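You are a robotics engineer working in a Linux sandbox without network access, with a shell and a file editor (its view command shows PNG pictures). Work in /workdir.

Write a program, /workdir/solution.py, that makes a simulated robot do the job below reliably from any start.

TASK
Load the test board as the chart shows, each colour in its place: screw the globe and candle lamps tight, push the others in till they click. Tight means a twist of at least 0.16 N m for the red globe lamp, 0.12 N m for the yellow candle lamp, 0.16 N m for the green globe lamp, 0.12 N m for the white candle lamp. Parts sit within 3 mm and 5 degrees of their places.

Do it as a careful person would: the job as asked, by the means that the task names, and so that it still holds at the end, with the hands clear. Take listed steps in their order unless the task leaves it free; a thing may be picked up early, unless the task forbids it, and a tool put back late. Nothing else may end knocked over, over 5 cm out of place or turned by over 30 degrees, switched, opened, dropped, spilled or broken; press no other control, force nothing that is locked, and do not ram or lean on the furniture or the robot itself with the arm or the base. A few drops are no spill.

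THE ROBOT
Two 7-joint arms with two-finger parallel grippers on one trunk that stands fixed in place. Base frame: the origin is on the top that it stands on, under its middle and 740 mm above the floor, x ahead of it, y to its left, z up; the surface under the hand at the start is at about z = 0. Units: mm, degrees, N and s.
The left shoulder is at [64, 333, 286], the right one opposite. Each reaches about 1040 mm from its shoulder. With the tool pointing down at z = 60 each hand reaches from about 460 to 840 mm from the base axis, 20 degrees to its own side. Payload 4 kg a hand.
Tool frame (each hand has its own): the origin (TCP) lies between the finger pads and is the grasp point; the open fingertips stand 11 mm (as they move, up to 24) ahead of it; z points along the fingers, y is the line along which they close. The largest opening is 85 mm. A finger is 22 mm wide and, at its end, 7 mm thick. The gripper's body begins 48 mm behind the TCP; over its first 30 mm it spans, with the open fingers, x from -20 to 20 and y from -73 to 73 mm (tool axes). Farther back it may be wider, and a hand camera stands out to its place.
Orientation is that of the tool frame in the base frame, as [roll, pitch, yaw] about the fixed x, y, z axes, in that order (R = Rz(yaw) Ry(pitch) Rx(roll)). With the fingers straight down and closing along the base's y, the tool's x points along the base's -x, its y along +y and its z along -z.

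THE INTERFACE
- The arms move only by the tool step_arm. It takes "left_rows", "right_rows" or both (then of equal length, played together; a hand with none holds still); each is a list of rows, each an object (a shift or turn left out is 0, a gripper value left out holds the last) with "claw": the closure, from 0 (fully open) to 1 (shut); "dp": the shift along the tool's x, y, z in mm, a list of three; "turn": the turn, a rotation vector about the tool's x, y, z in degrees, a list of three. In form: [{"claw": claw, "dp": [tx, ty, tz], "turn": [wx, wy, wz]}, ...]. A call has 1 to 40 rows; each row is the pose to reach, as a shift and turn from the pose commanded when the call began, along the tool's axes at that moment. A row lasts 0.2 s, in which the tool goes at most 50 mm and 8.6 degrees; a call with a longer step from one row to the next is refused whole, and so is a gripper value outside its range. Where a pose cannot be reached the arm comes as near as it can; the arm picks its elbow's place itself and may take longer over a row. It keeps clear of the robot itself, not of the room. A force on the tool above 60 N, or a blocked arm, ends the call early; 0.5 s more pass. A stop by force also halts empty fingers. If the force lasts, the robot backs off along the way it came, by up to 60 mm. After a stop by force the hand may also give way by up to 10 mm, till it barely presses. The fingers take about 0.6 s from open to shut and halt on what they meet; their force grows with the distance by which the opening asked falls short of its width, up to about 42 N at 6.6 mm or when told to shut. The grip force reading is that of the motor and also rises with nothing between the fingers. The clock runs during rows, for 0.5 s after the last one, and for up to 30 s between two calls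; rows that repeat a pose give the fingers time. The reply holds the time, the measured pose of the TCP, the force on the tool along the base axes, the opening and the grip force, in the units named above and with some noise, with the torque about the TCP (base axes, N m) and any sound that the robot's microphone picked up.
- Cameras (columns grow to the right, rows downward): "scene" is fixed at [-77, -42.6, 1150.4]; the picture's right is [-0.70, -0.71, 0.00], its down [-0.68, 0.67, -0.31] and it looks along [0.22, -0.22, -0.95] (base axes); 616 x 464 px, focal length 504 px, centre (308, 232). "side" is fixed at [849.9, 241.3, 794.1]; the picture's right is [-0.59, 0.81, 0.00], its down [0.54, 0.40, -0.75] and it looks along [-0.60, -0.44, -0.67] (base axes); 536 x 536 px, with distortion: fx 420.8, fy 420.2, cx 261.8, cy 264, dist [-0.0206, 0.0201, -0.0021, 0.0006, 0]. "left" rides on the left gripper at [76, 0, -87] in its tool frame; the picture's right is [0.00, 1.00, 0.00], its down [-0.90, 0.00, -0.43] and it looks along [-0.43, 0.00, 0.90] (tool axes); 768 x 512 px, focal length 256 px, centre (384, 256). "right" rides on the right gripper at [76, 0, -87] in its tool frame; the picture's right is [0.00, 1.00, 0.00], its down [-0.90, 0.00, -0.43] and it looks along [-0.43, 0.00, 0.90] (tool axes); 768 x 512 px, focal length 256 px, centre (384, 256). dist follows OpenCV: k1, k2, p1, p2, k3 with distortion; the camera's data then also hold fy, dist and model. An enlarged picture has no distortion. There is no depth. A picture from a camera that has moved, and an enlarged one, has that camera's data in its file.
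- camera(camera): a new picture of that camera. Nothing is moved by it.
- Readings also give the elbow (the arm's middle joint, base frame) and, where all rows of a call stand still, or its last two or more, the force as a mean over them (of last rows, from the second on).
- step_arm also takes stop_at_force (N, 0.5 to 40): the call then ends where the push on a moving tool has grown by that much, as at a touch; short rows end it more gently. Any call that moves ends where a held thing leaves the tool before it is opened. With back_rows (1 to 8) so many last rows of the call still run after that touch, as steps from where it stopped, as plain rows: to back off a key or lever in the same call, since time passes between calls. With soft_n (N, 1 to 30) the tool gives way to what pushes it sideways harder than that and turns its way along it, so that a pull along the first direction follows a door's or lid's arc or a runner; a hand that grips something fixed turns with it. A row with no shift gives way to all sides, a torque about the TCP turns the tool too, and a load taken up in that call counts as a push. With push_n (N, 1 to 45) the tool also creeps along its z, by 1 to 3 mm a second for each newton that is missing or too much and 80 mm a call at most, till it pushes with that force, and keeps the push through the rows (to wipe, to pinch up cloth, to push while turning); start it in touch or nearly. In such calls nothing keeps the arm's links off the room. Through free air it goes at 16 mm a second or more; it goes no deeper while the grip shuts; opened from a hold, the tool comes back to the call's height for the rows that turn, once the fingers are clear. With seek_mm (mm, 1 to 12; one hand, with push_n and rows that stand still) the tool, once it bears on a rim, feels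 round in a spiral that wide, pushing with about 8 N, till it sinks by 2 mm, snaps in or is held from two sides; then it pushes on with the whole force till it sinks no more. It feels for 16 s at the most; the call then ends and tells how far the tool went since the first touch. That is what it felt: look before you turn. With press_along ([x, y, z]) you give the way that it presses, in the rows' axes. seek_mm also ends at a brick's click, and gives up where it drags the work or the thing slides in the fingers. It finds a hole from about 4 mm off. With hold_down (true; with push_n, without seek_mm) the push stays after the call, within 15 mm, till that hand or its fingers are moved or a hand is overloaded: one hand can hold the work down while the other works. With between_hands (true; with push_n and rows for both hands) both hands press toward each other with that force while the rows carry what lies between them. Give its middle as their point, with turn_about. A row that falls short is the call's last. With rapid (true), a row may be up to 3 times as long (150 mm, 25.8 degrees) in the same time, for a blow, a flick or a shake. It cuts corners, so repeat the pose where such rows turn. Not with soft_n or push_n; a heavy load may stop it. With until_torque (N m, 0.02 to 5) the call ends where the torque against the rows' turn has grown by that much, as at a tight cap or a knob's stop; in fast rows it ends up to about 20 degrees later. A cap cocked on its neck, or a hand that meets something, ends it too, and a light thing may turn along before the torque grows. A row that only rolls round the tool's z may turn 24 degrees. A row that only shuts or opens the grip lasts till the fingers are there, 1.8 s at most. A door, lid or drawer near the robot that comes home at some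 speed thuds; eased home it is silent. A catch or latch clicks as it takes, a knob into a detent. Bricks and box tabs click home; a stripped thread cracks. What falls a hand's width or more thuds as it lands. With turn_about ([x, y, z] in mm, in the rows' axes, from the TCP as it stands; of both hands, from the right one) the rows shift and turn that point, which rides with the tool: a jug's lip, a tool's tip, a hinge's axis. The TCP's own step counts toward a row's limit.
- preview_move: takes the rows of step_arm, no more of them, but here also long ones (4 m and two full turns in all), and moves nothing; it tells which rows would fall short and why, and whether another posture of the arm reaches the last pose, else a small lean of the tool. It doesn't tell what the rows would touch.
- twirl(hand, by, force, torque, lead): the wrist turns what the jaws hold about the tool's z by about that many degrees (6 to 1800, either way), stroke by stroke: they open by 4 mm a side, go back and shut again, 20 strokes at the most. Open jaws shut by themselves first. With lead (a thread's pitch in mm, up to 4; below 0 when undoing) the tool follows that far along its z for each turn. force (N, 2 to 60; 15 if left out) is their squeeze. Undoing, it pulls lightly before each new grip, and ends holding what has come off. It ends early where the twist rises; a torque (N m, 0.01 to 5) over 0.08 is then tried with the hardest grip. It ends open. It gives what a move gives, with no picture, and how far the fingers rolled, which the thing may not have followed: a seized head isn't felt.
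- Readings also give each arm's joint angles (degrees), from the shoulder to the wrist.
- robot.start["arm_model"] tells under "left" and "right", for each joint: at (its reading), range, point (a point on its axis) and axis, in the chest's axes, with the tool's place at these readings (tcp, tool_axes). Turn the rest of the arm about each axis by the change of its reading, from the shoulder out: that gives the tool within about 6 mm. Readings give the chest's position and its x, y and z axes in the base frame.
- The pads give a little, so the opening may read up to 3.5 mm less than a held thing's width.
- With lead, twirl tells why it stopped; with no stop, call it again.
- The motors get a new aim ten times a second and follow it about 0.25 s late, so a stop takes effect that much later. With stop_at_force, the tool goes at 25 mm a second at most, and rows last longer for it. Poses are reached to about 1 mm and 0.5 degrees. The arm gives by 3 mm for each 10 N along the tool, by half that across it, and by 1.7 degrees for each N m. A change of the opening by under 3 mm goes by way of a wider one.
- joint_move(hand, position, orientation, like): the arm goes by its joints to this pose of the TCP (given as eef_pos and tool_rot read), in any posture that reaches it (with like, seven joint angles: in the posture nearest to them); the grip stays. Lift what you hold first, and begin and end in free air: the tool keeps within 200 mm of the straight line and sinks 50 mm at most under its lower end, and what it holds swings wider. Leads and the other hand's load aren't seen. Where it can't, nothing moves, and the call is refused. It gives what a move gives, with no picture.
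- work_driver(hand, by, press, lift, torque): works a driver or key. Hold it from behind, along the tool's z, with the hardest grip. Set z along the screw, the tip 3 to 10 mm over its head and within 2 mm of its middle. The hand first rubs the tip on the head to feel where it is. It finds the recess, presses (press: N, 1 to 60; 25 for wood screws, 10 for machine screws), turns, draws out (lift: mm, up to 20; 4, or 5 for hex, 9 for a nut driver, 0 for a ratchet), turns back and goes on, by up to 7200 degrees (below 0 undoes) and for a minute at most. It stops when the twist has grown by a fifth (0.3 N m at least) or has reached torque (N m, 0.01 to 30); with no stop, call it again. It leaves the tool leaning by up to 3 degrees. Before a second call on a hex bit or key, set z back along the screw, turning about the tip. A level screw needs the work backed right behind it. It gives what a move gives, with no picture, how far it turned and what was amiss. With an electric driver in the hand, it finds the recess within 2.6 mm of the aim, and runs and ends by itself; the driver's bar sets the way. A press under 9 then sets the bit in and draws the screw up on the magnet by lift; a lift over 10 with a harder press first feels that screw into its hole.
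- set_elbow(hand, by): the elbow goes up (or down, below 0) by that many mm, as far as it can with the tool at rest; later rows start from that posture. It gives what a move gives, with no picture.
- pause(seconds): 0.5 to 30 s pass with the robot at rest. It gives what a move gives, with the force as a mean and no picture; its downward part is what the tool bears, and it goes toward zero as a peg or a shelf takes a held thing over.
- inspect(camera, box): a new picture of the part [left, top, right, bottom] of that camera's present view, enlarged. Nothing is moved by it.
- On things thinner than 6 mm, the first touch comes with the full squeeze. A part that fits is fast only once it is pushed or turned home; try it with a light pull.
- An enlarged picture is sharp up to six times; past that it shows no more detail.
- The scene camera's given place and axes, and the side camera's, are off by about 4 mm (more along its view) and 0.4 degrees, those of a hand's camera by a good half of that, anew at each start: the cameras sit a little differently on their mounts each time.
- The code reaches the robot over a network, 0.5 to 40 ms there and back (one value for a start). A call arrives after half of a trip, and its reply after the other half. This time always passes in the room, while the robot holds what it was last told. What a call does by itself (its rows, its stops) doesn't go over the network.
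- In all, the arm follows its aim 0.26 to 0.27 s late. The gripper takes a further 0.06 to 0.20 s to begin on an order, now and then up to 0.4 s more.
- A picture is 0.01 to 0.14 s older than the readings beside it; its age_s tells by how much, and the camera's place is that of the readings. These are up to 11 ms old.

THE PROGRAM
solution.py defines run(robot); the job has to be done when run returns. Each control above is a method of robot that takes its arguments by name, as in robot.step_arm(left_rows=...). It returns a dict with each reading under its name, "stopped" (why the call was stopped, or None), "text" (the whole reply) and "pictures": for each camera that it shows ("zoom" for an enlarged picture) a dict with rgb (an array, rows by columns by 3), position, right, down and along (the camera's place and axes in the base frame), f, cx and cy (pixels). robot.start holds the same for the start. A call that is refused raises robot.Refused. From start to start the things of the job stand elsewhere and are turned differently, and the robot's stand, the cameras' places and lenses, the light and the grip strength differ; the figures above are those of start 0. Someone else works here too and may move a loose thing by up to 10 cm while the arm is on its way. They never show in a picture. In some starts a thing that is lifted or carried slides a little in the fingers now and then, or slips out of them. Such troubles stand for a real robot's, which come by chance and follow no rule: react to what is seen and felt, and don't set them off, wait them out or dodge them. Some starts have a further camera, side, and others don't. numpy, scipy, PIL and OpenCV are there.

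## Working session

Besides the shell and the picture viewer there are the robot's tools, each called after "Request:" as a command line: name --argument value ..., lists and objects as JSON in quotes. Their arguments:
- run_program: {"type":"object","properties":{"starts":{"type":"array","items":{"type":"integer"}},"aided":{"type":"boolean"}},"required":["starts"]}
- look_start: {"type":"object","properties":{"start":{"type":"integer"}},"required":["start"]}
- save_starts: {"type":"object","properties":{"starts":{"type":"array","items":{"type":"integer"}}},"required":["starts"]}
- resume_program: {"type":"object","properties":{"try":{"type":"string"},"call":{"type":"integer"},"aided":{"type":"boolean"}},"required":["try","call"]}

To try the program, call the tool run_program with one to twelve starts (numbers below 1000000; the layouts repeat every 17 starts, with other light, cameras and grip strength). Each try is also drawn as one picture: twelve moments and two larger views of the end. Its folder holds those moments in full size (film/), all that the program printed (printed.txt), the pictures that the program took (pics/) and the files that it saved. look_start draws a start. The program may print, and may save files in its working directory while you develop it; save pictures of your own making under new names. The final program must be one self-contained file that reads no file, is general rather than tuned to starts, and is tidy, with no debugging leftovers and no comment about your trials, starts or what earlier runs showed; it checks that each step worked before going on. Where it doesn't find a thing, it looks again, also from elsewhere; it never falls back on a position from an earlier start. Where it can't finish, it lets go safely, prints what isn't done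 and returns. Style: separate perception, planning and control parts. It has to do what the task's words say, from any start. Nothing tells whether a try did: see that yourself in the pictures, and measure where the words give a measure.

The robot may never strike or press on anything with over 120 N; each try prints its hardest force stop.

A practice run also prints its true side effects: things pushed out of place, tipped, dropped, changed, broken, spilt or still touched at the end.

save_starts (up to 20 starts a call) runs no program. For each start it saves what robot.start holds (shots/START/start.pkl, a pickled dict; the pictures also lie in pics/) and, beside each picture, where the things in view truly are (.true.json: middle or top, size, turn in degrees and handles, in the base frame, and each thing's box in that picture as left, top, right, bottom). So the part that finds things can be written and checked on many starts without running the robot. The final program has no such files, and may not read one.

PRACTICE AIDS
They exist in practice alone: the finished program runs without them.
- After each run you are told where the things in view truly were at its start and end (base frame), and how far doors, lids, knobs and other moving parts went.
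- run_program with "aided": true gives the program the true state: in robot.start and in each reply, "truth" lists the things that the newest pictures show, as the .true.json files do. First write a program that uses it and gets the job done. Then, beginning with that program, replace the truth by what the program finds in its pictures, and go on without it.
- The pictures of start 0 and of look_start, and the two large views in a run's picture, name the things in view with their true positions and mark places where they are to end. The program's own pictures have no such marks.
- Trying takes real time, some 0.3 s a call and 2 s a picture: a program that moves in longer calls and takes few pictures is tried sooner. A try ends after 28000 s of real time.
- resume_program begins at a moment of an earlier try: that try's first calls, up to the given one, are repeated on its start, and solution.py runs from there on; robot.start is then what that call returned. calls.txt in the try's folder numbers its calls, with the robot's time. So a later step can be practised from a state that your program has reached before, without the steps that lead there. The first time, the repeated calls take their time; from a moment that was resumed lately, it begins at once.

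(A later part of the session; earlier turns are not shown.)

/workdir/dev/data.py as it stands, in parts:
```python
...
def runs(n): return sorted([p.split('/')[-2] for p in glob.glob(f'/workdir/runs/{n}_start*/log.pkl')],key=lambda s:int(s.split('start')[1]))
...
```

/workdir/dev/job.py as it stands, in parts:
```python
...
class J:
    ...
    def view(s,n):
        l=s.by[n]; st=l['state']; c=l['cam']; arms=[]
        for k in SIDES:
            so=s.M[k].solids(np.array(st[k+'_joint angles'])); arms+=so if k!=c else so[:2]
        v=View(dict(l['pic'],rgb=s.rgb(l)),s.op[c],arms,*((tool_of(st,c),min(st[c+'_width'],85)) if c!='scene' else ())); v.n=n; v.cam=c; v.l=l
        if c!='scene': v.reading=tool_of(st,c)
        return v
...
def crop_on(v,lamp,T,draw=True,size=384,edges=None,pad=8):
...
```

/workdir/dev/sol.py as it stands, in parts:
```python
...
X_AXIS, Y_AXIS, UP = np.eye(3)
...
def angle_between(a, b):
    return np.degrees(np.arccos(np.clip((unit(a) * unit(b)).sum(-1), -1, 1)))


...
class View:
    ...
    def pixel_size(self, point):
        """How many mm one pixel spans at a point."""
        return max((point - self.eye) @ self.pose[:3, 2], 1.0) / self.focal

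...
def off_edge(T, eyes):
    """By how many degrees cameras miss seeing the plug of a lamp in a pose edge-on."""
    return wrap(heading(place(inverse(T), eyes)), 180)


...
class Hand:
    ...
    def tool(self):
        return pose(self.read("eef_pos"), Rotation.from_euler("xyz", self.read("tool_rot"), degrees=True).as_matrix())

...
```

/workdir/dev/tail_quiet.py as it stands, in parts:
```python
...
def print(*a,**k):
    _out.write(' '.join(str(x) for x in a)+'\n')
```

```bash
cd /workdir; cat dev/y3.py; cat dev/tail_log.py; ls runs/027_start225 runs/027_start225/pics | head -30; ls runs/027_start225/pics | wc -l; head -c 1500 runs/027_start225/calls.txt
```

```text
"plug views of a capsule: run colour trueyaw"
from job import *
j=J(sys.argv[1]); c=sys.argv[2]; L=j.L[c]; ty=float(sys.argv[3])
ls=[l for l in j.log if l['tag']==f'examine:{c}' and l['key']=='zoom']; pk=[l for l in j.log if l['tag']==f'pick:{c}'][0]
j.at(pk['n']); T=L.pose; V=[j.view(l['n']) for l in ls]; ob=obstacles_around(j.w,L); S=T@turn(UP*wrap(ty-heading(T[:3,0]),180)); ims=[]
for v in V:
    print(v.n,'off edge %.0f slant %.0f dist %.0f'%(off_edge(S,v.eye),angle_between(v.eye-T[:3,3],UP),norm(v.eye-T[:3,3])),'alone %.1f'%wrap(heading(fit_plug(L,S,[v],ob)[:3,0])-ty,180))
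    px=v.project(place(S,UP*10)); k=360/(32/v.pixel_size(S[:3,3])); M=np.array([[k,0,180-k*px[0]],[0,k,180-k*px[1]]]); a=cv2.warpAffine(v.rgb,M,(360,360),flags=cv2.INTER_CUBIC)
    e=lamp_edges(v,L,S,ob,1.0)
    for p,w,q in zip(e.found,e.strength,v.project(place(S,e.points))):
        cv2.circle(a,tuple(map(int,(q-px)*k+180)),1,(255,0,255),-1); cv2.circle(a,tuple(map(int,(p-px)*k+180)),1,(255,255,0) if w>.3 else (255,0,0),-1)
    ims.append(a)
print('all %.1f'%wrap(heading(fit_plug(L,S,V,ob)[:3,0])-ty,180))
cv2.imwrite('/workdir/v/a.png',np.hstack(ims)[:,:,::-1])


# ---- development logging (not part of the final program) ----
import pickle, time, traceback
np.set_printoptions(precision=1, suppress=True, linewidth=200)
_out = open('dev.txt', 'w', buffering=1); _print = print; _S = dict(n=0, t=0, truth={}, tag='', log=[], cell=None)
def dev(*a): _out.write(f"[{_S['n']} {_S['t']:.0f}s] " + ' '.join(str(x) for x in a) + '\n')
def print(*a): dev('PRINT', *a); _print(*a)
class _Proxy:
    def __init__(s, r): s.r = r; s.start = r.start; s.Refused = r.Refused; s.last = dict(r.start); s.truth(r.start)
    def truth(s, o):
        for t in o.get('truth', []):
            if t['name'].endswith('lamp'): _S['truth'][t['name'].split()[0]] = dict(t, n=_S['n'])
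    def __getattr__(s, name):
        def f(**k):
            if _S['t'] > 2800: raise RuntimeError('dev time limit')
            try: o = getattr(s.r, name)(**k)
            except s.r.Refused as e: dev('REFUSED', name, e); raise
            _S['n'] += 1; _S['t'] = o.get('t', _S['t']); s.last.update(o); s.truth(o)
            if name == 'preview_move':
                if 'every row is in reach' not in o['text']: dev('    PREVIEW', list(k)[0][0], len(list(k.values())[0]), o['text'][:260].replace('\n', ' | '))
                return o
            odd = {a: str(b)[:200] for a, b in o.items() if not a.startswith(('left_', 'right_', 'chest', 'truth', 'pictures', 'text', 'stopped')) and a not in ('t', 'taken') and 'allow a turn' not in a and 'times; it has' not in a}
            opts = {a: (np.round(b, 2) if not isinstance(b, str) else b) for a, b in k.items() if not a.endswith('rows')}
            side = 'left' if 'left_rows' in k else 'right' if 'right_rows' in k else None
            if side and (opts or odd or o['stopped'] or 'claw' in k[side + '_rows'][0]):
                dev('   ', side[0], len(k[side + '_rows']), opts, 'p', o[side + '_eef_pos'], 'w', o[side + '_width'], 'F', o[side + '_contact_force'], 'Tz', o[side + '_torque'][2], (o['stopped'] or '')[11:80], {a[:24]: b for a, b in odd.items()} or '')
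            elif odd: dev('   ', name, odd)
            if o.get('pictures') and name in ('camera', 'inspect'):
                key, p = list(o['pictures'].items())[0]; c = _S['cell']
                _S['log'].append(dict(n=_S['n'], key=key, cam=k['camera'], box=k.get('box'), tag=_S['tag'], pic={a: b for a, b in p.items() if a != 'rgb'},
                    state={a: b for a, b in s.last.items() if a not in ('pictures', 'arm_model', 'text')}, lamps={l.colour: l.pose for l in c.world.lamps},
                    held=_S.get('loader') and _S['loader'].load and (_S['loader'].load.lamp.colour, _S['loader'].load.held, _S['loader'].load.hold.width)))
            return o
        return f
def _err(lamp, T):
    t = _S['truth'].get(lamp.colour)
    if T is None: return 'None'
    s = f"tip {T[:3, 3]} tilt {angle_between(T[:3, 2], UP):.1f} yaw {heading(T[:3, 0]):.1f}"
    if t:
        c = lamp.kind.corners; s += f" ERR({_S['n'] - t['n']}) {place(T, (c.min(0) + c.max(0)) / 2) - t['centre']} tilt {t.get('tilt')} dyaw {wrap(heading(T[:3, 0]) - t['yaw'], 180):.1f}"
    return s
def _wrap(owner, name, after=None, tag=False):
    g = owner if isinstance(owner, dict) else None; f = g[name] if g else getattr(owner, name)
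    def w(*a, **k):
        old = _S['tag']; t = time.process_time()
        if tag: _S['tag'] = name + ''.join(':' + x.colour for x in a if isinstance(x, Lamp)); dev('>>', _S['tag'])
        try: r = f(*a, **k)
        finally: _S['tag'] = old
        if after and (m := after(r, *a, **k)): dev('  ', name, m, f'cpu {time.process_time() - t:.1f}')
        return r
    g.__setitem__(name, w) if g else setattr(owner, name, w)
_G = globals()
for _c, _names in ((Scout, 'survey board_views read_chart find_again examine check_board'), (Loader, 'pick carry plug_in start_thread screw_home reach_round confirm set_down recover')):
    for _n in _names.split(): _wrap(_c, _n, tag=True)
_wrap(Cell, '__init__', lambda r, s, robot: _S.update(cell=s)); _wrap(Loader, '__init__', lambda r, s, *a: _S.update(loader=s))
_wrap(_G, 'calibrate', lambda r, w, v: f"{w.board[:2, 3]} {heading(w.board[:3, 0]):.2f} " + ' '.join(f'{k}{o.correction[:3, 3]}{turn_vector(o.correction)}' for k, o in _S['cell'].eyes.optics.items()))
_wrap(LampSearch, 'find', lambda r, s, *a: f"{s.lamp.colour} {r[0]:.2f} {_err(s.lamp, r[1])}")
_wrap(_G, 'measure_lamp', lambda r, w, l, v, *a, **k: f"{l.colour} {len(v)} q {r[0]:.2f} {_err(l, r[1])}")
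_wrap(_G, 'measure_held', lambda r, w, l, v, h, *a, **k: f"{l.colour} q {r[0]:.2f} d {r[1][:3, 3] - h[:3, 3]} {turn_vector(r[1] @ inverse(h))} {_err(l, v.tool @ r[1])}")
_wrap(_G, 'find_plug', lambda r, l, *a: f'{l.colour} {r[0]:.1f} {_err(l, r[1])}')
_wrap(Hand, 'swing_to', lambda r, s, *a: f'{s.side} {s.tool[:3, 3]}')
_wrap(_G, 'stands_there', lambda r, w, l, v, *a, **k: f"{l.colour} {r} {_err(l, l.pose)}")
_wrap(_G, 'presence', lambda r, w, l, v: r != 0 and r < 0.1 and f"{l.colour} {r:.2f} {_err(l, l.pose)}")
_wrap(_G, 'plan_transfer', lambda r, *a, **k: r and f"{r.side} {'socket' if r.into_socket else r.target[:3, 3]} lean {r.grip.lean:.0f} w {r.grip.hold.width} open {r.grip.opening} at {r.grip.tool[:3, 3]} cost {r.cost:.1f}" or 'None')
_wrap(Hand, 'twist_further', lambda r, *a: f'{r:.2f}')
_wrap(Loader, 'enter', lambda r, s, T: f'{r:.1f} off {s.load.pose[:2, 3] - T[:2, 3]}')
_run = run
def run(robot):
    try: _run(_Proxy(robot))
    except Exception: dev(traceback.format_exc()); _print(traceback.format_exc()[-600:])
    finally:
        w = _S['cell'].world; dev('END cpu', round(time.process_time()))
        pickle.dump(dict(log=_S['log'], start={k: v for k, v in robot.start.items() if k != 'pictures'}, world=(w.board, w.chart, w.crate, w.carriers), sockets={l.colour: l.socket for l in w.lamps},
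                         optics={k: vars(o) for k, o in _S['cell'].eyes.optics.items()}), open('job.pkl', 'wb'))
runs/027_start225:
calls.txt
film
film.png
pics
printed.txt
solution.py

runs/027_start225/pics:
000_left.json
000_left.png
000_right.json
000_right.png
000_scene.json
000_scene.png
000_side.json
000_side.png
003_left.json
003_left.png
004_right.json
004_right.png
005_scene.json
005_scene.png
014_right.json
014_right.png
017_right.json
017_right.png
021_right.json
021_right.png
024_right.json
222
1 1.6 s step_arm
2 2.7 s step_arm
3 2.7 s camera
4 2.7 s camera
5 2.7 s camera
6 3.2 s preview_move
7 7.8 s step_arm
8 9.3 s step_arm
9 9.5 s preview_move
10 14.4 s step_arm
11 15.4 s step_arm
12 15.4 s camera
13 15.4 s preview_move
14 17.5 s step_arm
15 17.5 s camera
16 17.6 s preview_move
17 20.5 s step_arm
18 20.5 s camera
19 20.5 s preview_move
20 22.6 s step_arm
21 22.6 s camera
22 22.7 s preview_move
23 25.6 s step_arm
24 25.6 s camera
25 25.7 s preview_move
26 30.0 s step_arm
27 30.2 s preview_move
28 31.3 s step_arm
29 31.3 s camera
30 31.4 s preview_move
31 33.7 s step_arm
32 33.7 s camera
33 33.7 s preview_move
34 35.2 s step_arm
35 35.2 s camera
36 35.3 s preview_move
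37 36.8 s step_arm
38 36.8 s inspect
39 36.9 s preview_move
40 39.8 s step_arm
41 39.8 s inspect
42 39.9 s preview_move
43 44.6 s step_arm
44 45.5 s step_arm
45 45.5 s inspect
46 45.6 s preview_move
47 49.5 s step_arm
48 49.5 s preview_move
49 52.9 s step_arm
50 52.9 s inspect
51 53.0 s preview_move
52 57.7 s step_arm
53 58.8 s step_arm
54 58.8 s inspect
55 58.8 s preview_move
56 61.8 s step_arm
57 61.8 s inspect
58 77.3 s preview_move
59 80.7 s step_arm
60 88.0 s joint_move
61 88.1 s preview_move
62 90.2 s step_arm
63 90.2 s camera
64 90.3 s inspect
65 90.4 s preview_move
66 93.2 s step_arm
67 93.2 s inspect
68 93.4 s preview_move
69 94.3 s step_arm
70 94.3 s inspect
71 96.1 s preview_move
72 96.5 s preview_move
73 96.5 s preview_move
74 102.0 s step_arm
75 102.0 s inspect
76 104.9 s step_arm
77 104.
```

```bash
cd /workdir; cat src/46_grasps.py src/48_sockets.py
```

```text
@dataclass(eq=False)
class Grip:
    """A way to hold a lamp."""
    tool: np.ndarray        # in the lamp's frame
    hold: Hold
    cost: float
    opening: float = None   # with which the fingers come to it

    @property
    def lean(self):
        return angle_between(self.tool[:3, 2], -UP)


@dataclass(eq=False)
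class Transfer:
    """A plan to take a lamp with one hand and to bring it to a target pose."""
    side: str
    grip: Grip
    target: np.ndarray
    into_socket: bool
    cost: float


def frames_on(hold, T):
    """Yields (tool frame, rank of its height) for the ways to set the jaws on a hold of a lamp in a pose."""
    directions = hold.directions or heading(np.cross(T[2, :3], UP)) + np.arange(0, 360, 15)
    leans = [lean for lean in np.add(hold.leans or LEANS, 180 * face_down(T)) if abs(lean) > 60 or not hold.covers_base]
    tilts = [turn(X_AXIS * 180) @ turn(Y_AXIS * lean) for lean in leans]
    tilts = [turn(X_AXIS * 90), turn(X_AXIS * -90)] if hold.lengthwise else tilts
    for direction, tilt, (rank, height) in itertools.product(directions, tilts, enumerate(hold.heights)):
        yield flat_pose(0, 0, direction - 90, height) @ tilt, rank


def grips_on(kind, T):
    """The ways to close the jaws on a lamp in a pose. The tool may lean about the line of the jaws,
    and on a lamp that lies low the pads may bear near their ends."""
    for hold in kind.holds:
        bites = ((14, 0),) if stands(T) else ((14, 0), (9, 3), (6, 5), (4, 7), (3, 8.5), (0, 11))[:5 + hold.flat]
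        steepest = 0.75 if hold.directions else 0.55 if hold.width > 30 else 0.3     # slope of the line of the jaws
        for frame, rank in frames_on(hold, T):
            rise = (T @ frame)[2, :3]
            if abs(rise[1]) > steepest or rise[2] > -0.4:
                continue
            cost = hold.cost + 0.2 * rank + 4 * abs(rise[1]) + 2 * (1 + rise[2])
            sight = angle_between(place(frame, HAND_CAMERA[:3, 3]) - kind.heart, UP)     # 0 shows only the lamp's top
            cost += 0.6 * (kind is SPOT and sight < 45) + 0.08 * max(26 - sight, 0)
            for i, (depth, aside) in enumerate(bites):
                shift = (np.sign(rise[0]) * aside * (abs(rise[0]) > 0.1), 0, depth - fingertip(hold.width))
                yield Grip(frame @ pose(shift), hold, cost + 0.15 * i ** 2 * (0.5 if hold.flat else 1))


def closes_freely(kind, grip):
    """Whether nothing of the hand meets a lamp before the pads come to its hold."""
    hand = place(grip.tool, hand_points(round(grip.hold.width + 2.5)))
    hand = hand[norm(hand[:, :2]) < 30]
    under_palm = PALM.distance(place(inverse(grip.tool), kind.skin)).min()
    return under_palm > 3 and not any(piece.contains(hand).any() for piece in kind.pieces)


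def way_out(tool, length):
    """A pose from which the fingers come to a tool pose: above it, in the plane of the pads."""
    return pose(unit(UP - tool[:3, 1] * tool[2, 1]) * length) @ tool


def above_lamp(kind, T, grip):
    """The tool pose on the way to a grip at which the fingertips are just clear of the lamp's top."""
    tips = place(T @ grip.tool, grid((-PAD_HALF_WIDTH, PAD_HALF_WIDTH), [0], [fingertip(grip.opening)]))
    return way_out(T @ grip.tool, place(T, kind.corners)[:, 2].max() - tips[:, 2].min() + 18)


def room_to_let_go(router, tool, width):
    """The least distance from any obstacle of a hand that opens at a pose and rises from it."""
    return router.clearance([raised(tool, h) for h in (0, 15, 35, 60, 90, 125)], width + RELEASE_GAP, limit=8.0)


class TransferPlanner:
    """Chooses a hand, a grip and a target pose for a lamp. The routers leave that lamp out.
    Some variety in the grips' costs keeps it from repeating a plan that has failed."""

    def __init__(self, kind, start, routers, states, variety=0):
        self.kind, self.start, self.routers, self.states, self.known = kind, start, routers, states, {}
        self.own = Obstacles(solid.moved(start) for solid in kind.solids)
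        random = np.random.default_rng(variety)
        self.grips = [replace(grip, cost=grip.cost + random.uniform(0, 0.4 * variety))
                      for grip in grips_on(kind, start)]

    def once(self, key, function, *arguments):
            self.known[key] = function(*arguments)

    def grip_penalty(self, side, grip):
        """Sets the opening for a grip and returns a cost for the lack of room around it; inf if it collides.
        As a last resort, the fingers may graze what a lying lamp rests against."""
        router, tool, width = self.routers[side], self.start @ grip.tool, grip.hold.width
        room, least = router.clearance([tool], width, limit=8.0), LEAST_ROOM if stands(self.start) else -GRAZE
        if room < least or not closes_freely(self.kind, grip):
            return np.inf
        options, corridor = [], np.array([way_out(tool, length) for length in (0, 10, 22, 36, 52, 70, 95, 125)])
        for extra, cost in ((22, 0.0), (15, 0.4), (9, 0.8), (5, 2.0)):
            points = place(corridor, hand_points(round(width + extra)))
            rooms = router.for_hand.distance(points, 8.0).min(1)
            if rooms.min() > least and rooms[4:].min() > 6 and self.own.distance(points[:4], 3.0).min() > 1.5:
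                gap = min(rooms.min(), room)
                options.append((cost + 0.2 * (8 - gap) + (gap < LEAST_ROOM) * (5 - gap), width + extra))
                if gap == room:
                    break
        penalty, grip.opening = min(options, default=(np.inf, None))
        return penalty

    def target_penalty(self, side, tool, width):
        room = room_to_let_go(self.routers[side], tool, width)
        return 0.2 * (8 - room) if room > 1.0 else np.inf

    def reachable(self, targets, sides, into_socket):
        """(cost, side, grip's index, target's index) for the transfers with both ends within reach."""
        tools, found = np.array([grip.tool for grip in self.grips]).reshape(-1, 4, 4), []
        taking, placing = self.start @ tools[:, None], targets @ tools[:, None]
        lean = angle_between(placing[..., :3, 2], -UP)
        base = (lean / 40) ** 2 + [[np.inf if into_socket and g.hold.covers_base else g.cost] for g in self.grips]
        base += (lean > 1) * (1.2 if self.kind.lead and into_socket else 0.2)
        for side in sides:
            model = self.routers[side].model
            strains = [np.maximum(model.strain(T), model.strain(raised(T, 70))) for T in (taking, placing)]
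            costs = base + 2.5 * (strains[0] ** 2 + strains[1] ** 2)
            costs += np.abs(model.roll(placing) - model.roll(taking)) / 400
            costs += bool(self.kind.lead and into_socket) * (model.roll(placing) + 180) / 300
            found += [(costs[g, t], side, g, t) for g, t in np.argwhere((np.maximum(*strains) < 0.95) & (lean < 95))]
        return found

    def approach(self, side, grip):
        """The path on which an arm comes to the lamp and lifts it, with its state at the end; or None."""
        router, tool = self.routers[side], self.start @ grip.tool
        state, lifting = replace(self.states[side], opening=grip.opening), [tool, way_out(tool, LIFT)]
        coming = router.with_solids(self.own.solids).route(state, above_lamp(self.kind, self.start, grip))
        joints = coming and router.follow(coming[1], lifting)
        return None if joints is None else (coming[0] + lifting, ArmState(lifting[-1], joints, grip.hold.width))

    def whole_path(self, side, grip, goal):
        """The path on which an arm takes the lamp and brings the tool to a goal, or None."""
        router, (coming, lifted) = self.routers[side], self.once((side, grip), self.approach, side, grip)
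        carrying = router.route(lifted, raised(goal, HOVER), place(inverse(grip.tool), self.kind.skin))
        return coming + carrying[0] + [goal] if carrying and router.follow(carrying[1], [goal]) is not None else None

    def best(self, targets, into_socket, sides=SIDES, limit=np.inf):
        """The cheapest transfer to one of some target poses that an arm can do from end to end, or None.
        Each comes up twice: to have the room at its ends checked, and to have its path checked."""
        queue = [(*entry, False) for entry in self.reachable(targets, sides, into_socket)] if len(targets) else []
        heapq.heapify(queue)
        failures = collections.Counter()
        while queue and queue[0][0] < limit and failures.total() < 60:
            cost, side, g, t, has_room = heapq.heappop(queue)
            grip, goal = self.grips[g], targets[t] @ self.grips[g].tool
            if not has_room:
                cost += self.once(grip, self.grip_penalty, side, grip)
                if cost < np.inf:
                    key = (np.round(goal, 1) + 0.0).tobytes(), grip.hold
                    cost += self.once(key, self.target_penalty, side, goal, grip.hold.width)
                    heapq.heappush(queue, (cost, side, g, t, True))
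            elif failures[side, g] < 3 and self.once((side, grip), self.approach, side, grip):
                path = self.whole_path(side, grip, goal)
                if path and self.routers[side].approves(path):
                    return Transfer(side, grip, targets[t], into_socket, cost)
                failures[side, g] += 1
        return None


def socket_targets(world, lamp):
    """The poses in which a lamp can go into its socket: a plug fits two ways, a thread any way."""
    seat = raised(world.seat(lamp), THREAD_TURNS * lamp.kind.lead)
    return np.array([seat @ turn(UP * yaw) for yaw in range(0, 360, 15 if lamp.kind.lead else 180)])


def resting_poses(world, lamp, tilt=None):
    """Poses of a lamp on the roomiest parts of the bench, with all headings: at a tilt, or resting as it does now."""
    if tilt is None:
        tilt = 0.0 if stands(lamp.pose) else 180.0 if face_down(lamp.pose) else lamp.kind.lying_tilt
    spots = grid(spaced(150, 450, 25), world.board[1, 3] + spaced(-500, 500, 25), [15])
    room = obstacles_around(world, lamp).distance(spots, 120.0)
    spots = spots[distinct(spots, np.where(room > 55, room - norm(spots - lamp.pose[:3, 3]) / 50, -np.inf), 90, 10)]
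    axis = lamp.pose[:3, 2]
    turns = [turn(swing(UP, axis) * (tilt / max(angle_between(UP, axis), 1e-6) - 1)) @ pose(axes=lamp.pose[:3, :3])]
    if face_down(lamp.pose):
        turns = [turn(X_AXIS * tilt), turn(X_AXIS * -tilt)]
    centred = [T @ pose(-lamp.kind.heart) for T in turns]
    rests = [raised(T, -place(T, lamp.kind.corners)[:, 2].min()) for T in centred]
    poses = [flat_pose(x, y, yaw) @ T for x, y, _ in spots for yaw in range(0, 360, 30) for T in rests]
    return np.reshape(poses, (-1, 4, 4))


def handiest(poses, kind, routers):
    """Those poses of a lamp in which an arm can take it as it would hold it over its socket, the easiest first."""
    if not len(poses):
        return poses
    grips = [grip for grip in grips_on(kind, poses[0]) if grip.lean < 50]
    tools = poses[:, None] @ np.array([grip.tool for grip in sorted(grips, key=lambda grip: grip.cost)[:40]])
    strain = np.min([router.model.strain(tools).min(1) for router in routers.values()], axis=0)
    return poses[[i for i in np.argsort(strain, kind="stable") if strain[i] < 0.6]]


def plan_transfer(world, lamp, routers, states, sides):
    """A transfer of a lamp by one of some hands, rather by the first; or None. It goes into the socket or,
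    where that is awkward or too early, to a pose from which it will be easy."""
    kind, upright = lamp.kind, stands(lamp.pose)
    planner = TransferPlanner(kind, lamp.pose, routers, states, max(lamp.tries - 1, 0))
    if face_down(lamp.pose):
        on_rim = handiest(resting_poses(world, lamp, 90.0), kind, routers)     # from there it tips onto its side
        return planner.best(on_rim, False, sides) or planner.best(resting_poses(world, lamp), False, sides)
    sockets = socket_targets(world, lamp)
    standing = [] if upright or kind.lead else resting_poses(world, lamp, 0.0)
    limit = np.inf if upright else AWKWARD

    def by_way_of_bench(goals, into_socket):
        for T in handiest(resting_poses(world, lamp), kind, routers)[:40] if len(goals) else ():
            transfer = planner.best(T[None], False, sides)
            if transfer and TransferPlanner(kind, T, routers, states).best(goals, into_socket, limit=limit):
                return transfer
        return None

    def stood_up():
        return planner.best(standing, False, sides, limit) or by_way_of_bench(standing, False)

    direct = None
    if upright or not world.is_early(lamp):
        direct = planner.best(sockets, True, sides[:1], EASY) or planner.best(sockets, True, sides, limit)
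    return (direct or (kind.steady and stood_up()) or by_way_of_bench(sockets, True)
            or planner.best(sockets, True, sides) or stood_up())


def plan_putting_down(world, lamp, router, state, held):
    """A pose on a free part of the bench, like the one it was taken from, to which a held lamp can go; or None."""
    targets = resting_poses(world, lamp)
    tools = targets @ inverse(held)
    for i in np.argsort(router.effort(state, tools) + 20 * router.model.strain(tools) ** 2)[:40]:
        if room_to_let_go(router, tools[i], state.opening) > 1.0:
            route = router.route(state, raised(tools[i], HOVER), place(held, lamp.kind.skin))
            if route and router.follow(route[1], [tools[i]]) is not None:
                return targets[i]
    return None


def arm_effort(model, points):
    """How hard it is for an arm to get to some points with its fingers straight down: above 1 it has to lean them."""
    tools = np.array([model.upright(point * (1, 1, 0) + UP * 90) for point in points])
    return (model.strain(tools) ** 2).sum() + norm(tools[:, :3, 3] - model.foot).sum() / 2000


def likely_side(models, points, active):
    """The side whose hand gets to some points most easily."""
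    return min(models, key=lambda side: arm_effort(models[side], points) + 0.1 * (side != active))


def held_between_pads(held, grip):
    """The pose that a lamp takes in the tool's frame when the jaws close: in their middle, and square to them."""
    planned, point = inverse(grip.tool), UP * grip.tool[2, 3]
    if grip.hold.flat:
        held = turn(swing(held[:3, :3] @ grip.tool[:3, 1], Y_AXIS), place(held, point)) @ held
    return pose(Y_AXIS * (place(planned, point) - place(held, point))) @ held


def plan_rise(model, state, top):
    """A path straight up to some height, or as far as the arm can go. The tool leans on the way only if it has to."""
    path, tool, joints = [], state.tool, state.joints
    for step in np.diff(spaced(0, max(top - tool[2, 3], 0), 20)):
        choices = (way_out(tool, step) @ turn(7 * lean) for lean in (0 * UP, Y_AXIS, -Y_AXIS, X_AXIS, -X_AXIS))
        tool, result = next(((T, result) for T in choices if (result := model.follow(joints, [T]))), (None, None))
        if result is None:
            break
        path, joints = path + [tool], result[0]
    return path


def plan_catch(router, state, seat, lead):
    """Tool poses that turn a held lamp about its socket's axis, by up to a quarter turn, so that its thread takes."""
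    path, joints = [], state.joints
    for angle in range(6, 91, 6):
        tool = raised(turn(UP * -angle, seat[:3, 3]) @ state.tool, -lead * angle / 360)
        joints = router.follow(joints, [tool])
        if joints is None or router.model.strain(tool) > 0.97 or room_to_let_go(router, tool, state.opening) < 2:
            break
        path.append(tool)
    return path


def roll_room(router, state, sign):
    """By how many degrees the tool can roll one way (1 or -1) from where it is."""
    joints, angle, roll = state.joints, 0.0, router.model.roll(state.tool)
    while sign * roll + angle < 140:
        joints = router.follow(joints, [state.tool @ turn(UP * sign * (angle + 10))])
        if joints is None or np.abs(joints[6] - router.model.limits[6]).min() < 15:
            break
        angle += 10
    return angle


def screwing_pose(model, lamp, roll):
    """The tool pose in which the jaws are round an upright lamp, right on its axis."""
    hold = lamp.kind.holds[0]
    return model.upright(lamp.pose[:3, 3] + UP * (hold.heights[0] + fingertip(hold.width) - 14), roll)
```

```bash
cd /workdir; cat dev/job.py; ls runs | tail -40; grep -n "purple" runs/026_start207/dev.txt | cut -c1-220 | tail -22
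```

```text
from data import *
from sol import *
import sol, os
np.set_printoptions(precision=1,suppress=True,linewidth=200)
class J:
    def __init__(s,run):
        s.dir=f'/workdir/data/{run}' if os.path.isdir(f'/workdir/data/{run}') else f'/workdir/runs/{run}'; s.D=D=pickle.load(open(s.dir+'/job.pkl','rb')); s.log=D['log']; s.by={l['n']:l for l in s.log}
        s.M={k:ArmModel(D['start'],k) for k in SIDES}; s.w=w=World([s.M[k].column for k in SIDES]); w.board,w.chart,w.crate,w.carriers=D['world']
        s.op={k:Optics(**{'mount':HAND_CAMERA if k!='scene' else camera_pose([l for l in s.log if l['cam']=='scene'][0]['pic']),**v}) for k,v in D['optics'].items()}; s.L={l.colour:l for l in w.lamps}
        for l,f in zip(s.log,[f for f in sorted(glob.glob(s.dir+'/pics/*.png'),key=lambda f:int(os.path.basename(f).split('_')[0])) if '/000_' not in f]): l['file']=f
        for l in w.lamps: l.socket=D['sockets'][l.colour]
    def rgb(s,l): return cv2.imread(l['file'])[:,:,::-1].copy()
    def view(s,n):
        l=s.by[n]; st=l['state']; c=l['cam']; arms=[]
        for k in SIDES:
            so=s.M[k].solids(np.array(st[k+'_joint angles'])); arms+=so if k!=c else so[:2]
        v=View(dict(l['pic'],rgb=s.rgb(l)),s.op[c],arms,*((tool_of(st,c),min(st[c+'_width'],85)) if c!='scene' else ())); v.n=n; v.cam=c; v.l=l
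        if c!='scene': v.reading=tool_of(st,c)
        return v
    def at(s,n):
        for l in s.w.lamps: l.pose=s.by[n]['lamps'][l.colour]
    def truth(s,n,col):
        for t in s.by[n]['state'].get('truth',[]):
            if t['name'].startswith(col) and t['name'].endswith('lamp'): return t
    def true_pose(s,n,col):
        t=s.truth(n,col); k=s.L[col].kind
        return t and flat_pose(*t['centre'][:2],t['yaw'],t['foot_top_z'][0])
def crop_on(v,lamp,T,draw=True,size=384,edges=None,pad=8):
    px=v.project(place(T,lamp.kind.corners)); c=(px.min(0)+px.max(0))/2; k=size/(np.ptp(px,axis=0).max()+2*pad/v.pixel_size(T[:3,3]))
    M=np.array([[k,0,size/2-k*c[0]],[0,k,size/2-k*c[1]]]); a=cv2.warpAffine(v.rgb,M,(size,size),flags=cv2.INTER_CUBIC)
    if draw:
        for pc in lamp.kind.pieces:
            h=cv2.convexHull((((v.project(place(T,pc.corners))-c)*k+size/2)*16).astype(np.int32)); cv2.polylines(a,[h],True,(255,0,255),1,cv2.LINE_AA,4)
    if edges:
        for p,w in zip(edges.found,edges.strength):
            q=((p-c)*k+size/2).round().astype(int); cv2.circle(a,tuple(map(int,q)),1,(255,255,0) if w>.3 else (255,0,0),-1)
    return a
022_start111
022_start113
023_start106
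023_start108
023_start111
023_start113
024_start103
024_start105
024_start107
024_start114
024_start115
024_start116
024_start117
024_start118
025_start51
025_start58
026_start205
026_start206
026_start207
026_start208
026_start209
026_start210
026_start213
026_start215
026_start216
026_start218
026_start219
026_start220
027_start221
027_start222
027_start223
027_start224
027_start225
027_start226
027_start227
027_start228
027_start229
027_start230
027_start231
027_start234
23:[59 73s]    find purple 0.79 tip [195.1 420.5   1.1] tilt 0.0 yaw 47.9 cpu 2.1
281:[423 632s] >> examine:purple
284:[430 641s]    measure_lamp purple 2 q 0.61 tip [195.4 420.7   0.9] tilt 0.0 yaw 47.9 cpu 0.1
285:[430 641s]    find_plug purple 7.9 tip [195.4 420.7   0.9] tilt 0.0 yaw -162.2 cpu 0.2
287:[433 642s]    find_plug purple 12.6 tip [195.4 420.7   0.9] tilt 0.0 yaw -162.5 cpu 0.3
290:[435 644s] >> pick:purple
292:[438 649s]    measure_lamp purple 4 q 0.63 tip [195.3 420.7   0.9] tilt 0.0 yaw -162.5 cpu 0.1
294:[441 653s]    measure_lamp purple 5 q 0.63 tip [195.3 420.7   1. ] tilt 0.0 yaw -162.5 cpu 0.1
297:[447 658s]    measure_held purple q 0.75 d [ 0.   0.1 -0.2] [-0.1  0.2  0.1] tip [196.1 422.3  22.3] tilt 0.3 yaw -162.6 cpu 0.3
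300:[450 663s]    measure_held purple q 0.80 d [ 0.8 -0.2  0.7] [ 0.1  0.1 -0.1] tip [248.1 168.4  65.8] tilt 0.3 yaw -89.9 cpu 0.3
305:[457 671s] >> confirm:purple
306:[459 673s]    stands_there purple True tip [249.  169.9  28. ] tilt 0.0 yaw -90.1 cpu 0.1
```

```bash
cd /workdir; sed -n 288,307p runs/026_start207/dev.txt | cut -c1-230; cat > dev/z1.py <<'E'
"in-hand views of capsules: runs..."
from job import *
ims=[]
for run in sys.argv[1:]:
    j=J(run)
    for c in ('pink','purple'):
        ls=[l for l in j.log if l['held'] and l['held'][0]==c and l['key']=='zoom']
        for l in ls[-2:]:
            v=j.view(l['n']); T=v.tool@l['held'][1]
            print(run,c,l['n'],l['tag'],'offedge %.0f'%off_edge(T,v.eye),'sight %.0f'%angle_between(v.eye-T[:3,3],T[:3,2]),'lean %.0f'%angle_between(l['held'][1][:3,2],-UP),'px %.3f'%v.pixel_size(T[:3,3]))
            a=crop_on(v,j.L[c],T,draw=False,size=320,pad=2); ims.append(a)
while len(ims)%4: ims.append(ims[0]*0)
cv2.imwrite('/workdir/v/a.png',np.vstack([np.hstack(ims[i:i+4]) for i in range(0,len(ims),4)])[:,:,::-1])
E
cd dev; OMP_NUM_THREADS=1 python z1.py 026_start207 026_start205 026_start206
```

```text
[434 644s]     set_elbow {'right hand out of reach, approached as far as the arm can': 'row 1'}
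[435 644s]    plan_transfer right socket lean 24 w 16.4 open 38.4 at [-1.1  4.2 50.7] cost 1.5 cpu 0.1
[435 644s] >> pick:purple
[437 649s]     r 15 {} p [196.6, 415.9, 104.8] w 38.9 F [0.0, 0.0, -0.2] Tz 0.03  
[438 649s]    measure_lamp purple 4 q 0.63 tip [195.3 420.7   0.9] tilt 0.0 yaw -162.5 cpu 0.1
[440 653s]     r 13 {'stop_at_force': np.float64(4.0)} p [196.2, 417.8, 50.4] w 38.9 F [-1.3, 0.5, -0.3] Tz -0.03  
[441 653s]    measure_lamp purple 5 q 0.63 tip [195.3 420.7   1. ] tilt 0.0 yaw -162.5 cpu 0.1
[445 657s]     r 1 {} p [198.6, 416.2, 52.4] w 16.8 F [1.2, -0.7, 0.4] Tz 0.0  
[446 658s]     r 6 {'stop_at_force': np.int64(12)} p [199.2, 417.7, 73.4] w 16.5 F [-0.2, 0.1, 0.4] Tz -0.03  
[447 658s]    measure_held purple q 0.75 d [ 0.   0.1 -0.2] [-0.1  0.2  0.1] tip [196.1 422.3  22.3] tilt 0.3 yaw -162.6 cpu 0.3
[447 658s] >> carry
[449 663s] >> plug_in
[450 663s]    measure_held purple q 0.80 d [ 0.8 -0.2  0.7] [ 0.1  0.1 -0.1] tip [248.1 168.4  65.8] tilt 0.3 yaw -89.9 cpu 0.3
[455 669s]     r 10 {'stop_at_force': np.float64(4.0)} p [254.5, 171.8, 82.9] w 16.5 F [0.3, -0.3, 0.9] Tz -0.03 row 9 (right hand): the force on the tool changed by as much as was a 
[455 669s]    enter 2.8 off [0.5 0.3] cpu 0.4
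[456 670s]     r 4 {'push_n': np.float64(14.0), 'press_along': array([ 0.4, -0. ,  0.9])} p [254.1, 171.4, 81.8] w 16.5 F [-0.7, -7.8, 13.8] Tz 0.01  {'heard': 'snap'}
[457 671s]     r 1 {} p [254.1, 171.3, 81.8] w 29.1 F [-0.3, 0.0, -0.9] Tz 0.02  
[457 671s] >> confirm:purple
[459 673s]    stands_there purple True tip [249.  169.9  28. ] tilt 0.0 yaw -90.1 cpu 0.1
[459 673s] >> examine:black
026_start207 pink 372 pick:pink offedge 14 sight 47 lean 24 px 0.198
026_start207 pink 375 plug_in offedge 14 sight 48 lean 24 px 0.198
026_start207 purple 447 pick:purple offedge -75 sight 47 lean 24 px 0.189
026_start207 purple 450 plug_in offedge -75 sight 47 lean 24 px 0.189
026_start205 pink 503 pick:pink offedge 11 sight 57 lean 36 px 0.196
026_start205 pink 506 plug_in offedge 11 sight 57 lean 36 px 0.196
026_start205 purple 641 pick:purple offedge -42 sight 28 lean 0 px 0.177
026_start205 purple 644 plug_in offedge -43 sight 28 lean 1 px 0.177
026_start206 pink 467 pick:pink offedge -61 sight 29 lean 0 px 0.177
026_start206 pink 470 plug_in offedge -61 sight 29 lean 0 px 0.177
026_start206 purple 563 pick:purple offedge -46 sight 29 lean 0 px 0.176
026_start206 purple 566 plug_in offedge -46 sight 29 lean 0 px 0.177
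```

View /workdir/v/a.png

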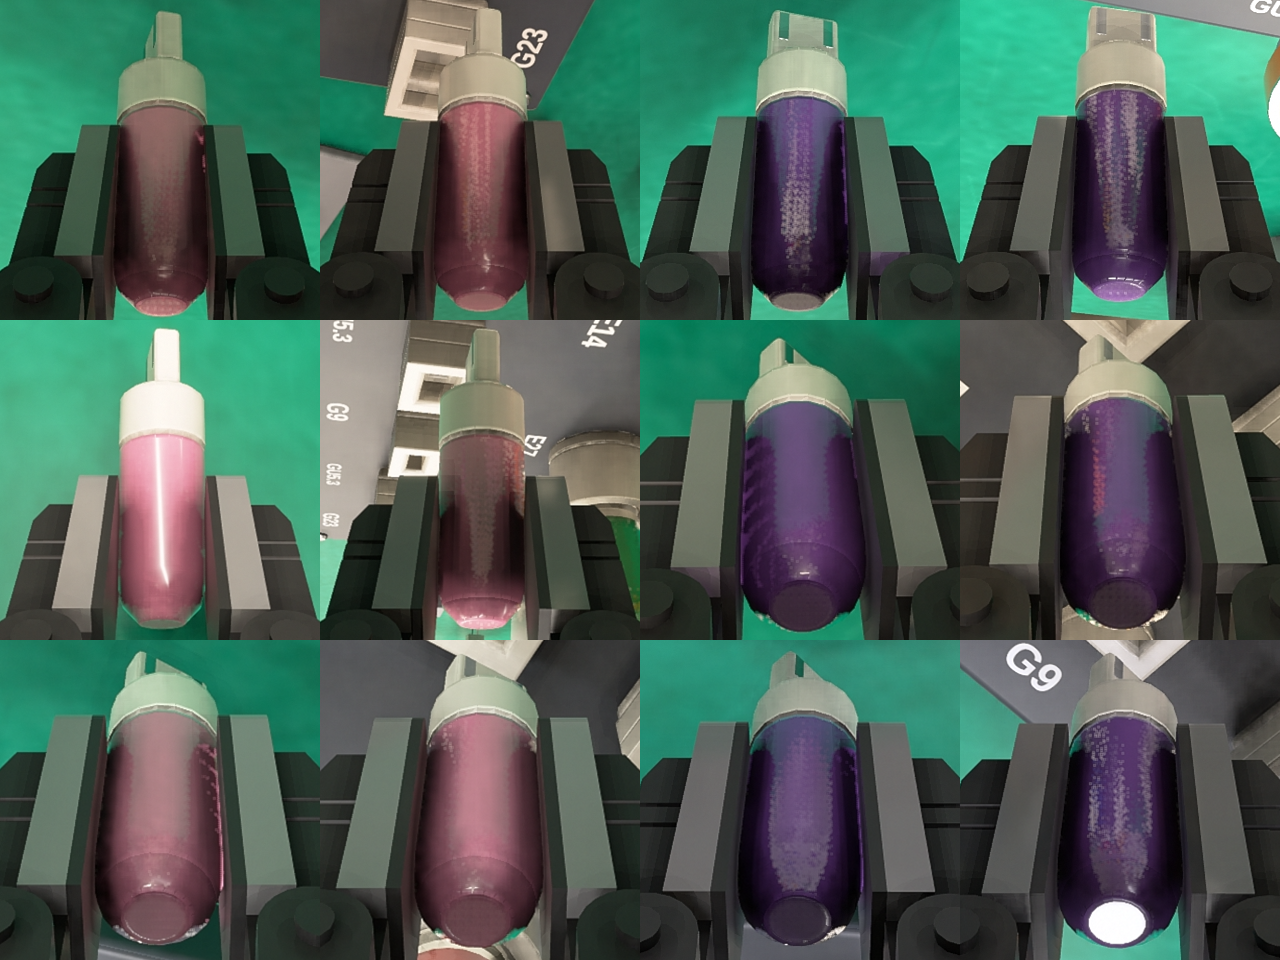

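```bash
cd /workdir; ls runs/026_start207 runs/026_start207/film; cat runs/026_start207/printed.txt | head; cat runs/027_start225/pics/*_zoom.json | head -c 700; ls runs/027_start225/pics | tail -12; cat src/20_view.py
```

```text
runs/026_start207:
calls.txt
dev.txt
film
film.png
job.pkl
pics
printed.txt
solution.py

runs/026_start207/film:
00_0s.png
01_23s.png
02_64s.png
03_107s.png
04_144s.png
05_183s.png
06_262s.png
07_328s.png
08_408s.png
09_507s.png
10_701s.png
11_781s.png
Setback: the green globe lamp did not go into its socket.
All lamps are in their sockets.
{"position": [325.3, -50.1, 248.5], "right": [-0.4956, -0.8685, -0.0058], "down": [-0.7847, 0.4449, 0.4316], "along": [-0.3722, 0.2185, -0.9021], "f": 532.7, "cx": 285.1, "cy": 439.2, "age_s": 0.075}{"position": [216.7, -78.5, 245.9], "right": [-0.8643, 0.5029, -0.0035], "down": [0.4539, 0.7831, 0.4251], "along": [0.2165, 0.3658, -0.9052], "f": 534.2, "cx": 515.5, "cy": 407.3, "age_s": 0.068}{"position": [318.3, 15.1, 245.6], "right": [0.8659, -0.5001, 0.0005], "down": [-0.4513, -0.7809, 0.432], "along": [-0.2157, -0.3743, -0.9019], "f": 642.4, "cx": 386.5, "cy": 296.2, "age_s": 0.078}{"position": [305.1, -221.5, 250.3], "right": [-0.7629, -0.6465, 0.0018], "down": [-0.5828, 0.6889, 0.4311],715_zoom.json
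715_zoom.png
718_zoom.json
718_zoom.png
722_zoom.json
722_zoom.png
725_zoom.json
725_zoom.png
734_zoom.json
734_zoom.png
737_zoom.json
737_zoom.png
# ======================================================================================
# Perception: pictures
# ======================================================================================

# Each pixel gets one of these labels. Hues: (from, to, least saturation), with the bench's mat at MAT_HUE.
MAT_HUE, MAT_VALUE = 160.0, 0.5
HUES = {"red": (-12, 15, 0.4), "orange": (16, 39, 0.3), "yellow": (39, 66, 0.35), "green": (90, 146, 0.3),
        "mat": (146, 173, 0.25), "teal": (173, 203, 0.3), "blue": (205, 245, 0.18), "purple": (252, 305, 0.2),
        "pink": (312, 348, 0.13)}
LABEL = {name: i for i, name in enumerate(("hidden", "grey", "white", "black", *HUES, "known"))}


def weights(default=0.0, **by_label):
    """A table of values by label. Hidden pixels count nothing."""
    return np.array([0.0] + [by_label.get(name, default) for name in list(LABEL)[1:]], np.float32)


def to_hsv(rgb):
    return cv2.cvtColor(rgb.astype(np.float32), cv2.COLOR_RGB2HSV)


def camera_pose(picture):
    return pose(picture["position"], np.transpose([picture[k] for k in ("right", "down", "along")]))


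@dataclass(eq=False)
class Optics:
    """What has been learnt about a camera: how it sits on its mount, and its colours."""
    mount: np.ndarray       # its given pose on the tool, or in the room
    correction: np.ndarray = field(default_factory=lambda: np.eye(4))
    gains: np.ndarray = field(default_factory=lambda: np.full(3, 1 / 255, np.float32))
    hue_shift: float = 0.0

    def balance(self, pictures):
        """Sets the gains so that pale things on the mat are neutral and the mat has its usual hue and brightness."""
        rgb = np.vstack([picture[::4, ::4] for picture in pictures]) / 255
        hue, saturation, value = np.moveaxis(to_hsv(rgb), -1, 0)
        mat = (np.abs(hue - MAT_HUE) < 22) & (saturation > 0.35) & (value > 0.2)
        if mat.mean() < 0.01:
            return
        level = np.median(value[mat])
        pale = (saturation < 0.25) & (value > level) & (value < 0.97) & (ndimage.uniform_filter(1.0 * mat, 15) > 0.45)
        white = np.median(rgb[pale] / rgb[pale][:, 1:2], axis=0) if pale.sum() > 30 else np.ones(3)
        self.gains = (MAT_VALUE / level / white / 255).astype(np.float32)
        self.hue_shift = MAT_HUE - np.median(to_hsv(rgb / white)[mat][:, 0])

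    def labels(self, rgb):
        hue, saturation, value = np.moveaxis(to_hsv(cv2.GaussianBlur(rgb * self.gains, (0, 0), 0.7)), -1, 0)
        hue = hue + self.hue_shift * (np.abs(hue - MAT_HUE) < 50)
        hue = np.where(hue > 348, hue - 360, hue)
        labels = np.full(hue.shape, LABEL["grey"], np.uint8)
        for name, (low, high, least) in HUES.items():
            labels[(hue >= low) & (hue < high) & (saturation > least)] = LABEL[name]
        mat = (labels == LABEL["mat"]).astype(np.float32)
        light = (cv2.blur(value * mat, (151, 151)) + 0.02 * MAT_VALUE) / (cv2.blur(mat, (151, 151)) + 0.02)
        labels[(labels == LABEL["grey"]) & (value > 1.33 * light)] = LABEL["white"]
        labels[(value < 0.58 * light) & (value * saturation < 0.065)] = LABEL["black"]
        return labels


class View:
    """A picture with its camera's pose. Fingers and arms in front of the scene are labelled as hidden."""

    def __init__(self, picture, optics, arms=(), tool=np.eye(4), opening=None):
        self.rgb, self.optics, self.tool = picture["rgb"], optics, tool
        self.focal, self.centre = picture["f"], np.array([picture["cx"], picture["cy"]]) - 0.5
        self.size = np.array(self.rgb.shape[1::-1])
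        shapes = [solid.corners() for solid in arms]
        for bounds, outline in () if opening is None else hand_parts(opening):
            shapes.append(place(tool, [(x, *p) for x in bounds for p in outline]))
        self.covered = self.stencil(shapes, grow=0.012 * self.focal)
        self.marked = None      # the labels without what the fixtures account for

    @property
    def pose(self):
        return self.tool @ self.optics.mount @ self.optics.correction

    @property
    def eye(self):
        return self.pose[:3, 3]

    def labels(self):
        return self.optics.labels(self.rgb) * ~self.covered

    def forget_labels(self):
        self.marked = None
        vars(self).pop("labels", None)

    def project(self, points):
        local = place(inverse(self.pose), points)
        return self.centre + self.focal * local[..., :2] / np.maximum(local[..., 2:], 1e-3)

    def pixel_size(self, point):
        """How many mm one pixel spans at a point."""
        return max((point - self.eye) @ self.pose[:3, 2], 1.0) / self.focal

    def stencil(self, shapes, grow=0.0):
        """The pixels that convex shapes, each given by its corners, would cover."""
        mask = np.zeros(self.rgb.shape[:2], np.uint8)
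        for corners in shapes:
            corners = corners[place(inverse(self.pose), corners)[:, 2] > 5]
            if len(corners) > 2:
                hull = cv2.convexHull(np.round(np.clip(self.project(corners), -2e4, 2e4)).astype(np.int32))
                cv2.fillConvexPoly(mask, hull, 1)
                if grow:
                    cv2.polylines(mask, [hull], True, 1, int(2 * grow) + 1)
        return mask > 0

    def lookup(self, pixels, image=None):
        """The labels (or the values of another image) at pixels; 0 outside the picture."""
        image = self.labels if image is None else image
        u, v = np.moveaxis(np.floor(np.clip(pixels, -9, 9999) + 0.5).astype(np.int32), -1, 0)
        inside = (u >= 0) & (v >= 0) & (u < self.size[0]) & (v < self.size[1])
        return image[v * inside, u * inside] * inside

    def tones(self, pixels):
        """Colours at rows of pixels, as brightness and two chroma values that shadows change little."""
        rgb = cv2.remap(self.rgb, pixels.astype(np.float32), None, cv2.INTER_LINEAR) * self.optics.gains
        total = rgb.sum(-1, keepdims=True) + 0.25
        chroma = rgb @ np.array([(1.3, -1.3, 0), (-1.0, -1.0, 2.0)]).T / total
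        return np.concatenate([0.8 * np.sqrt(total), chroma], -1)
```

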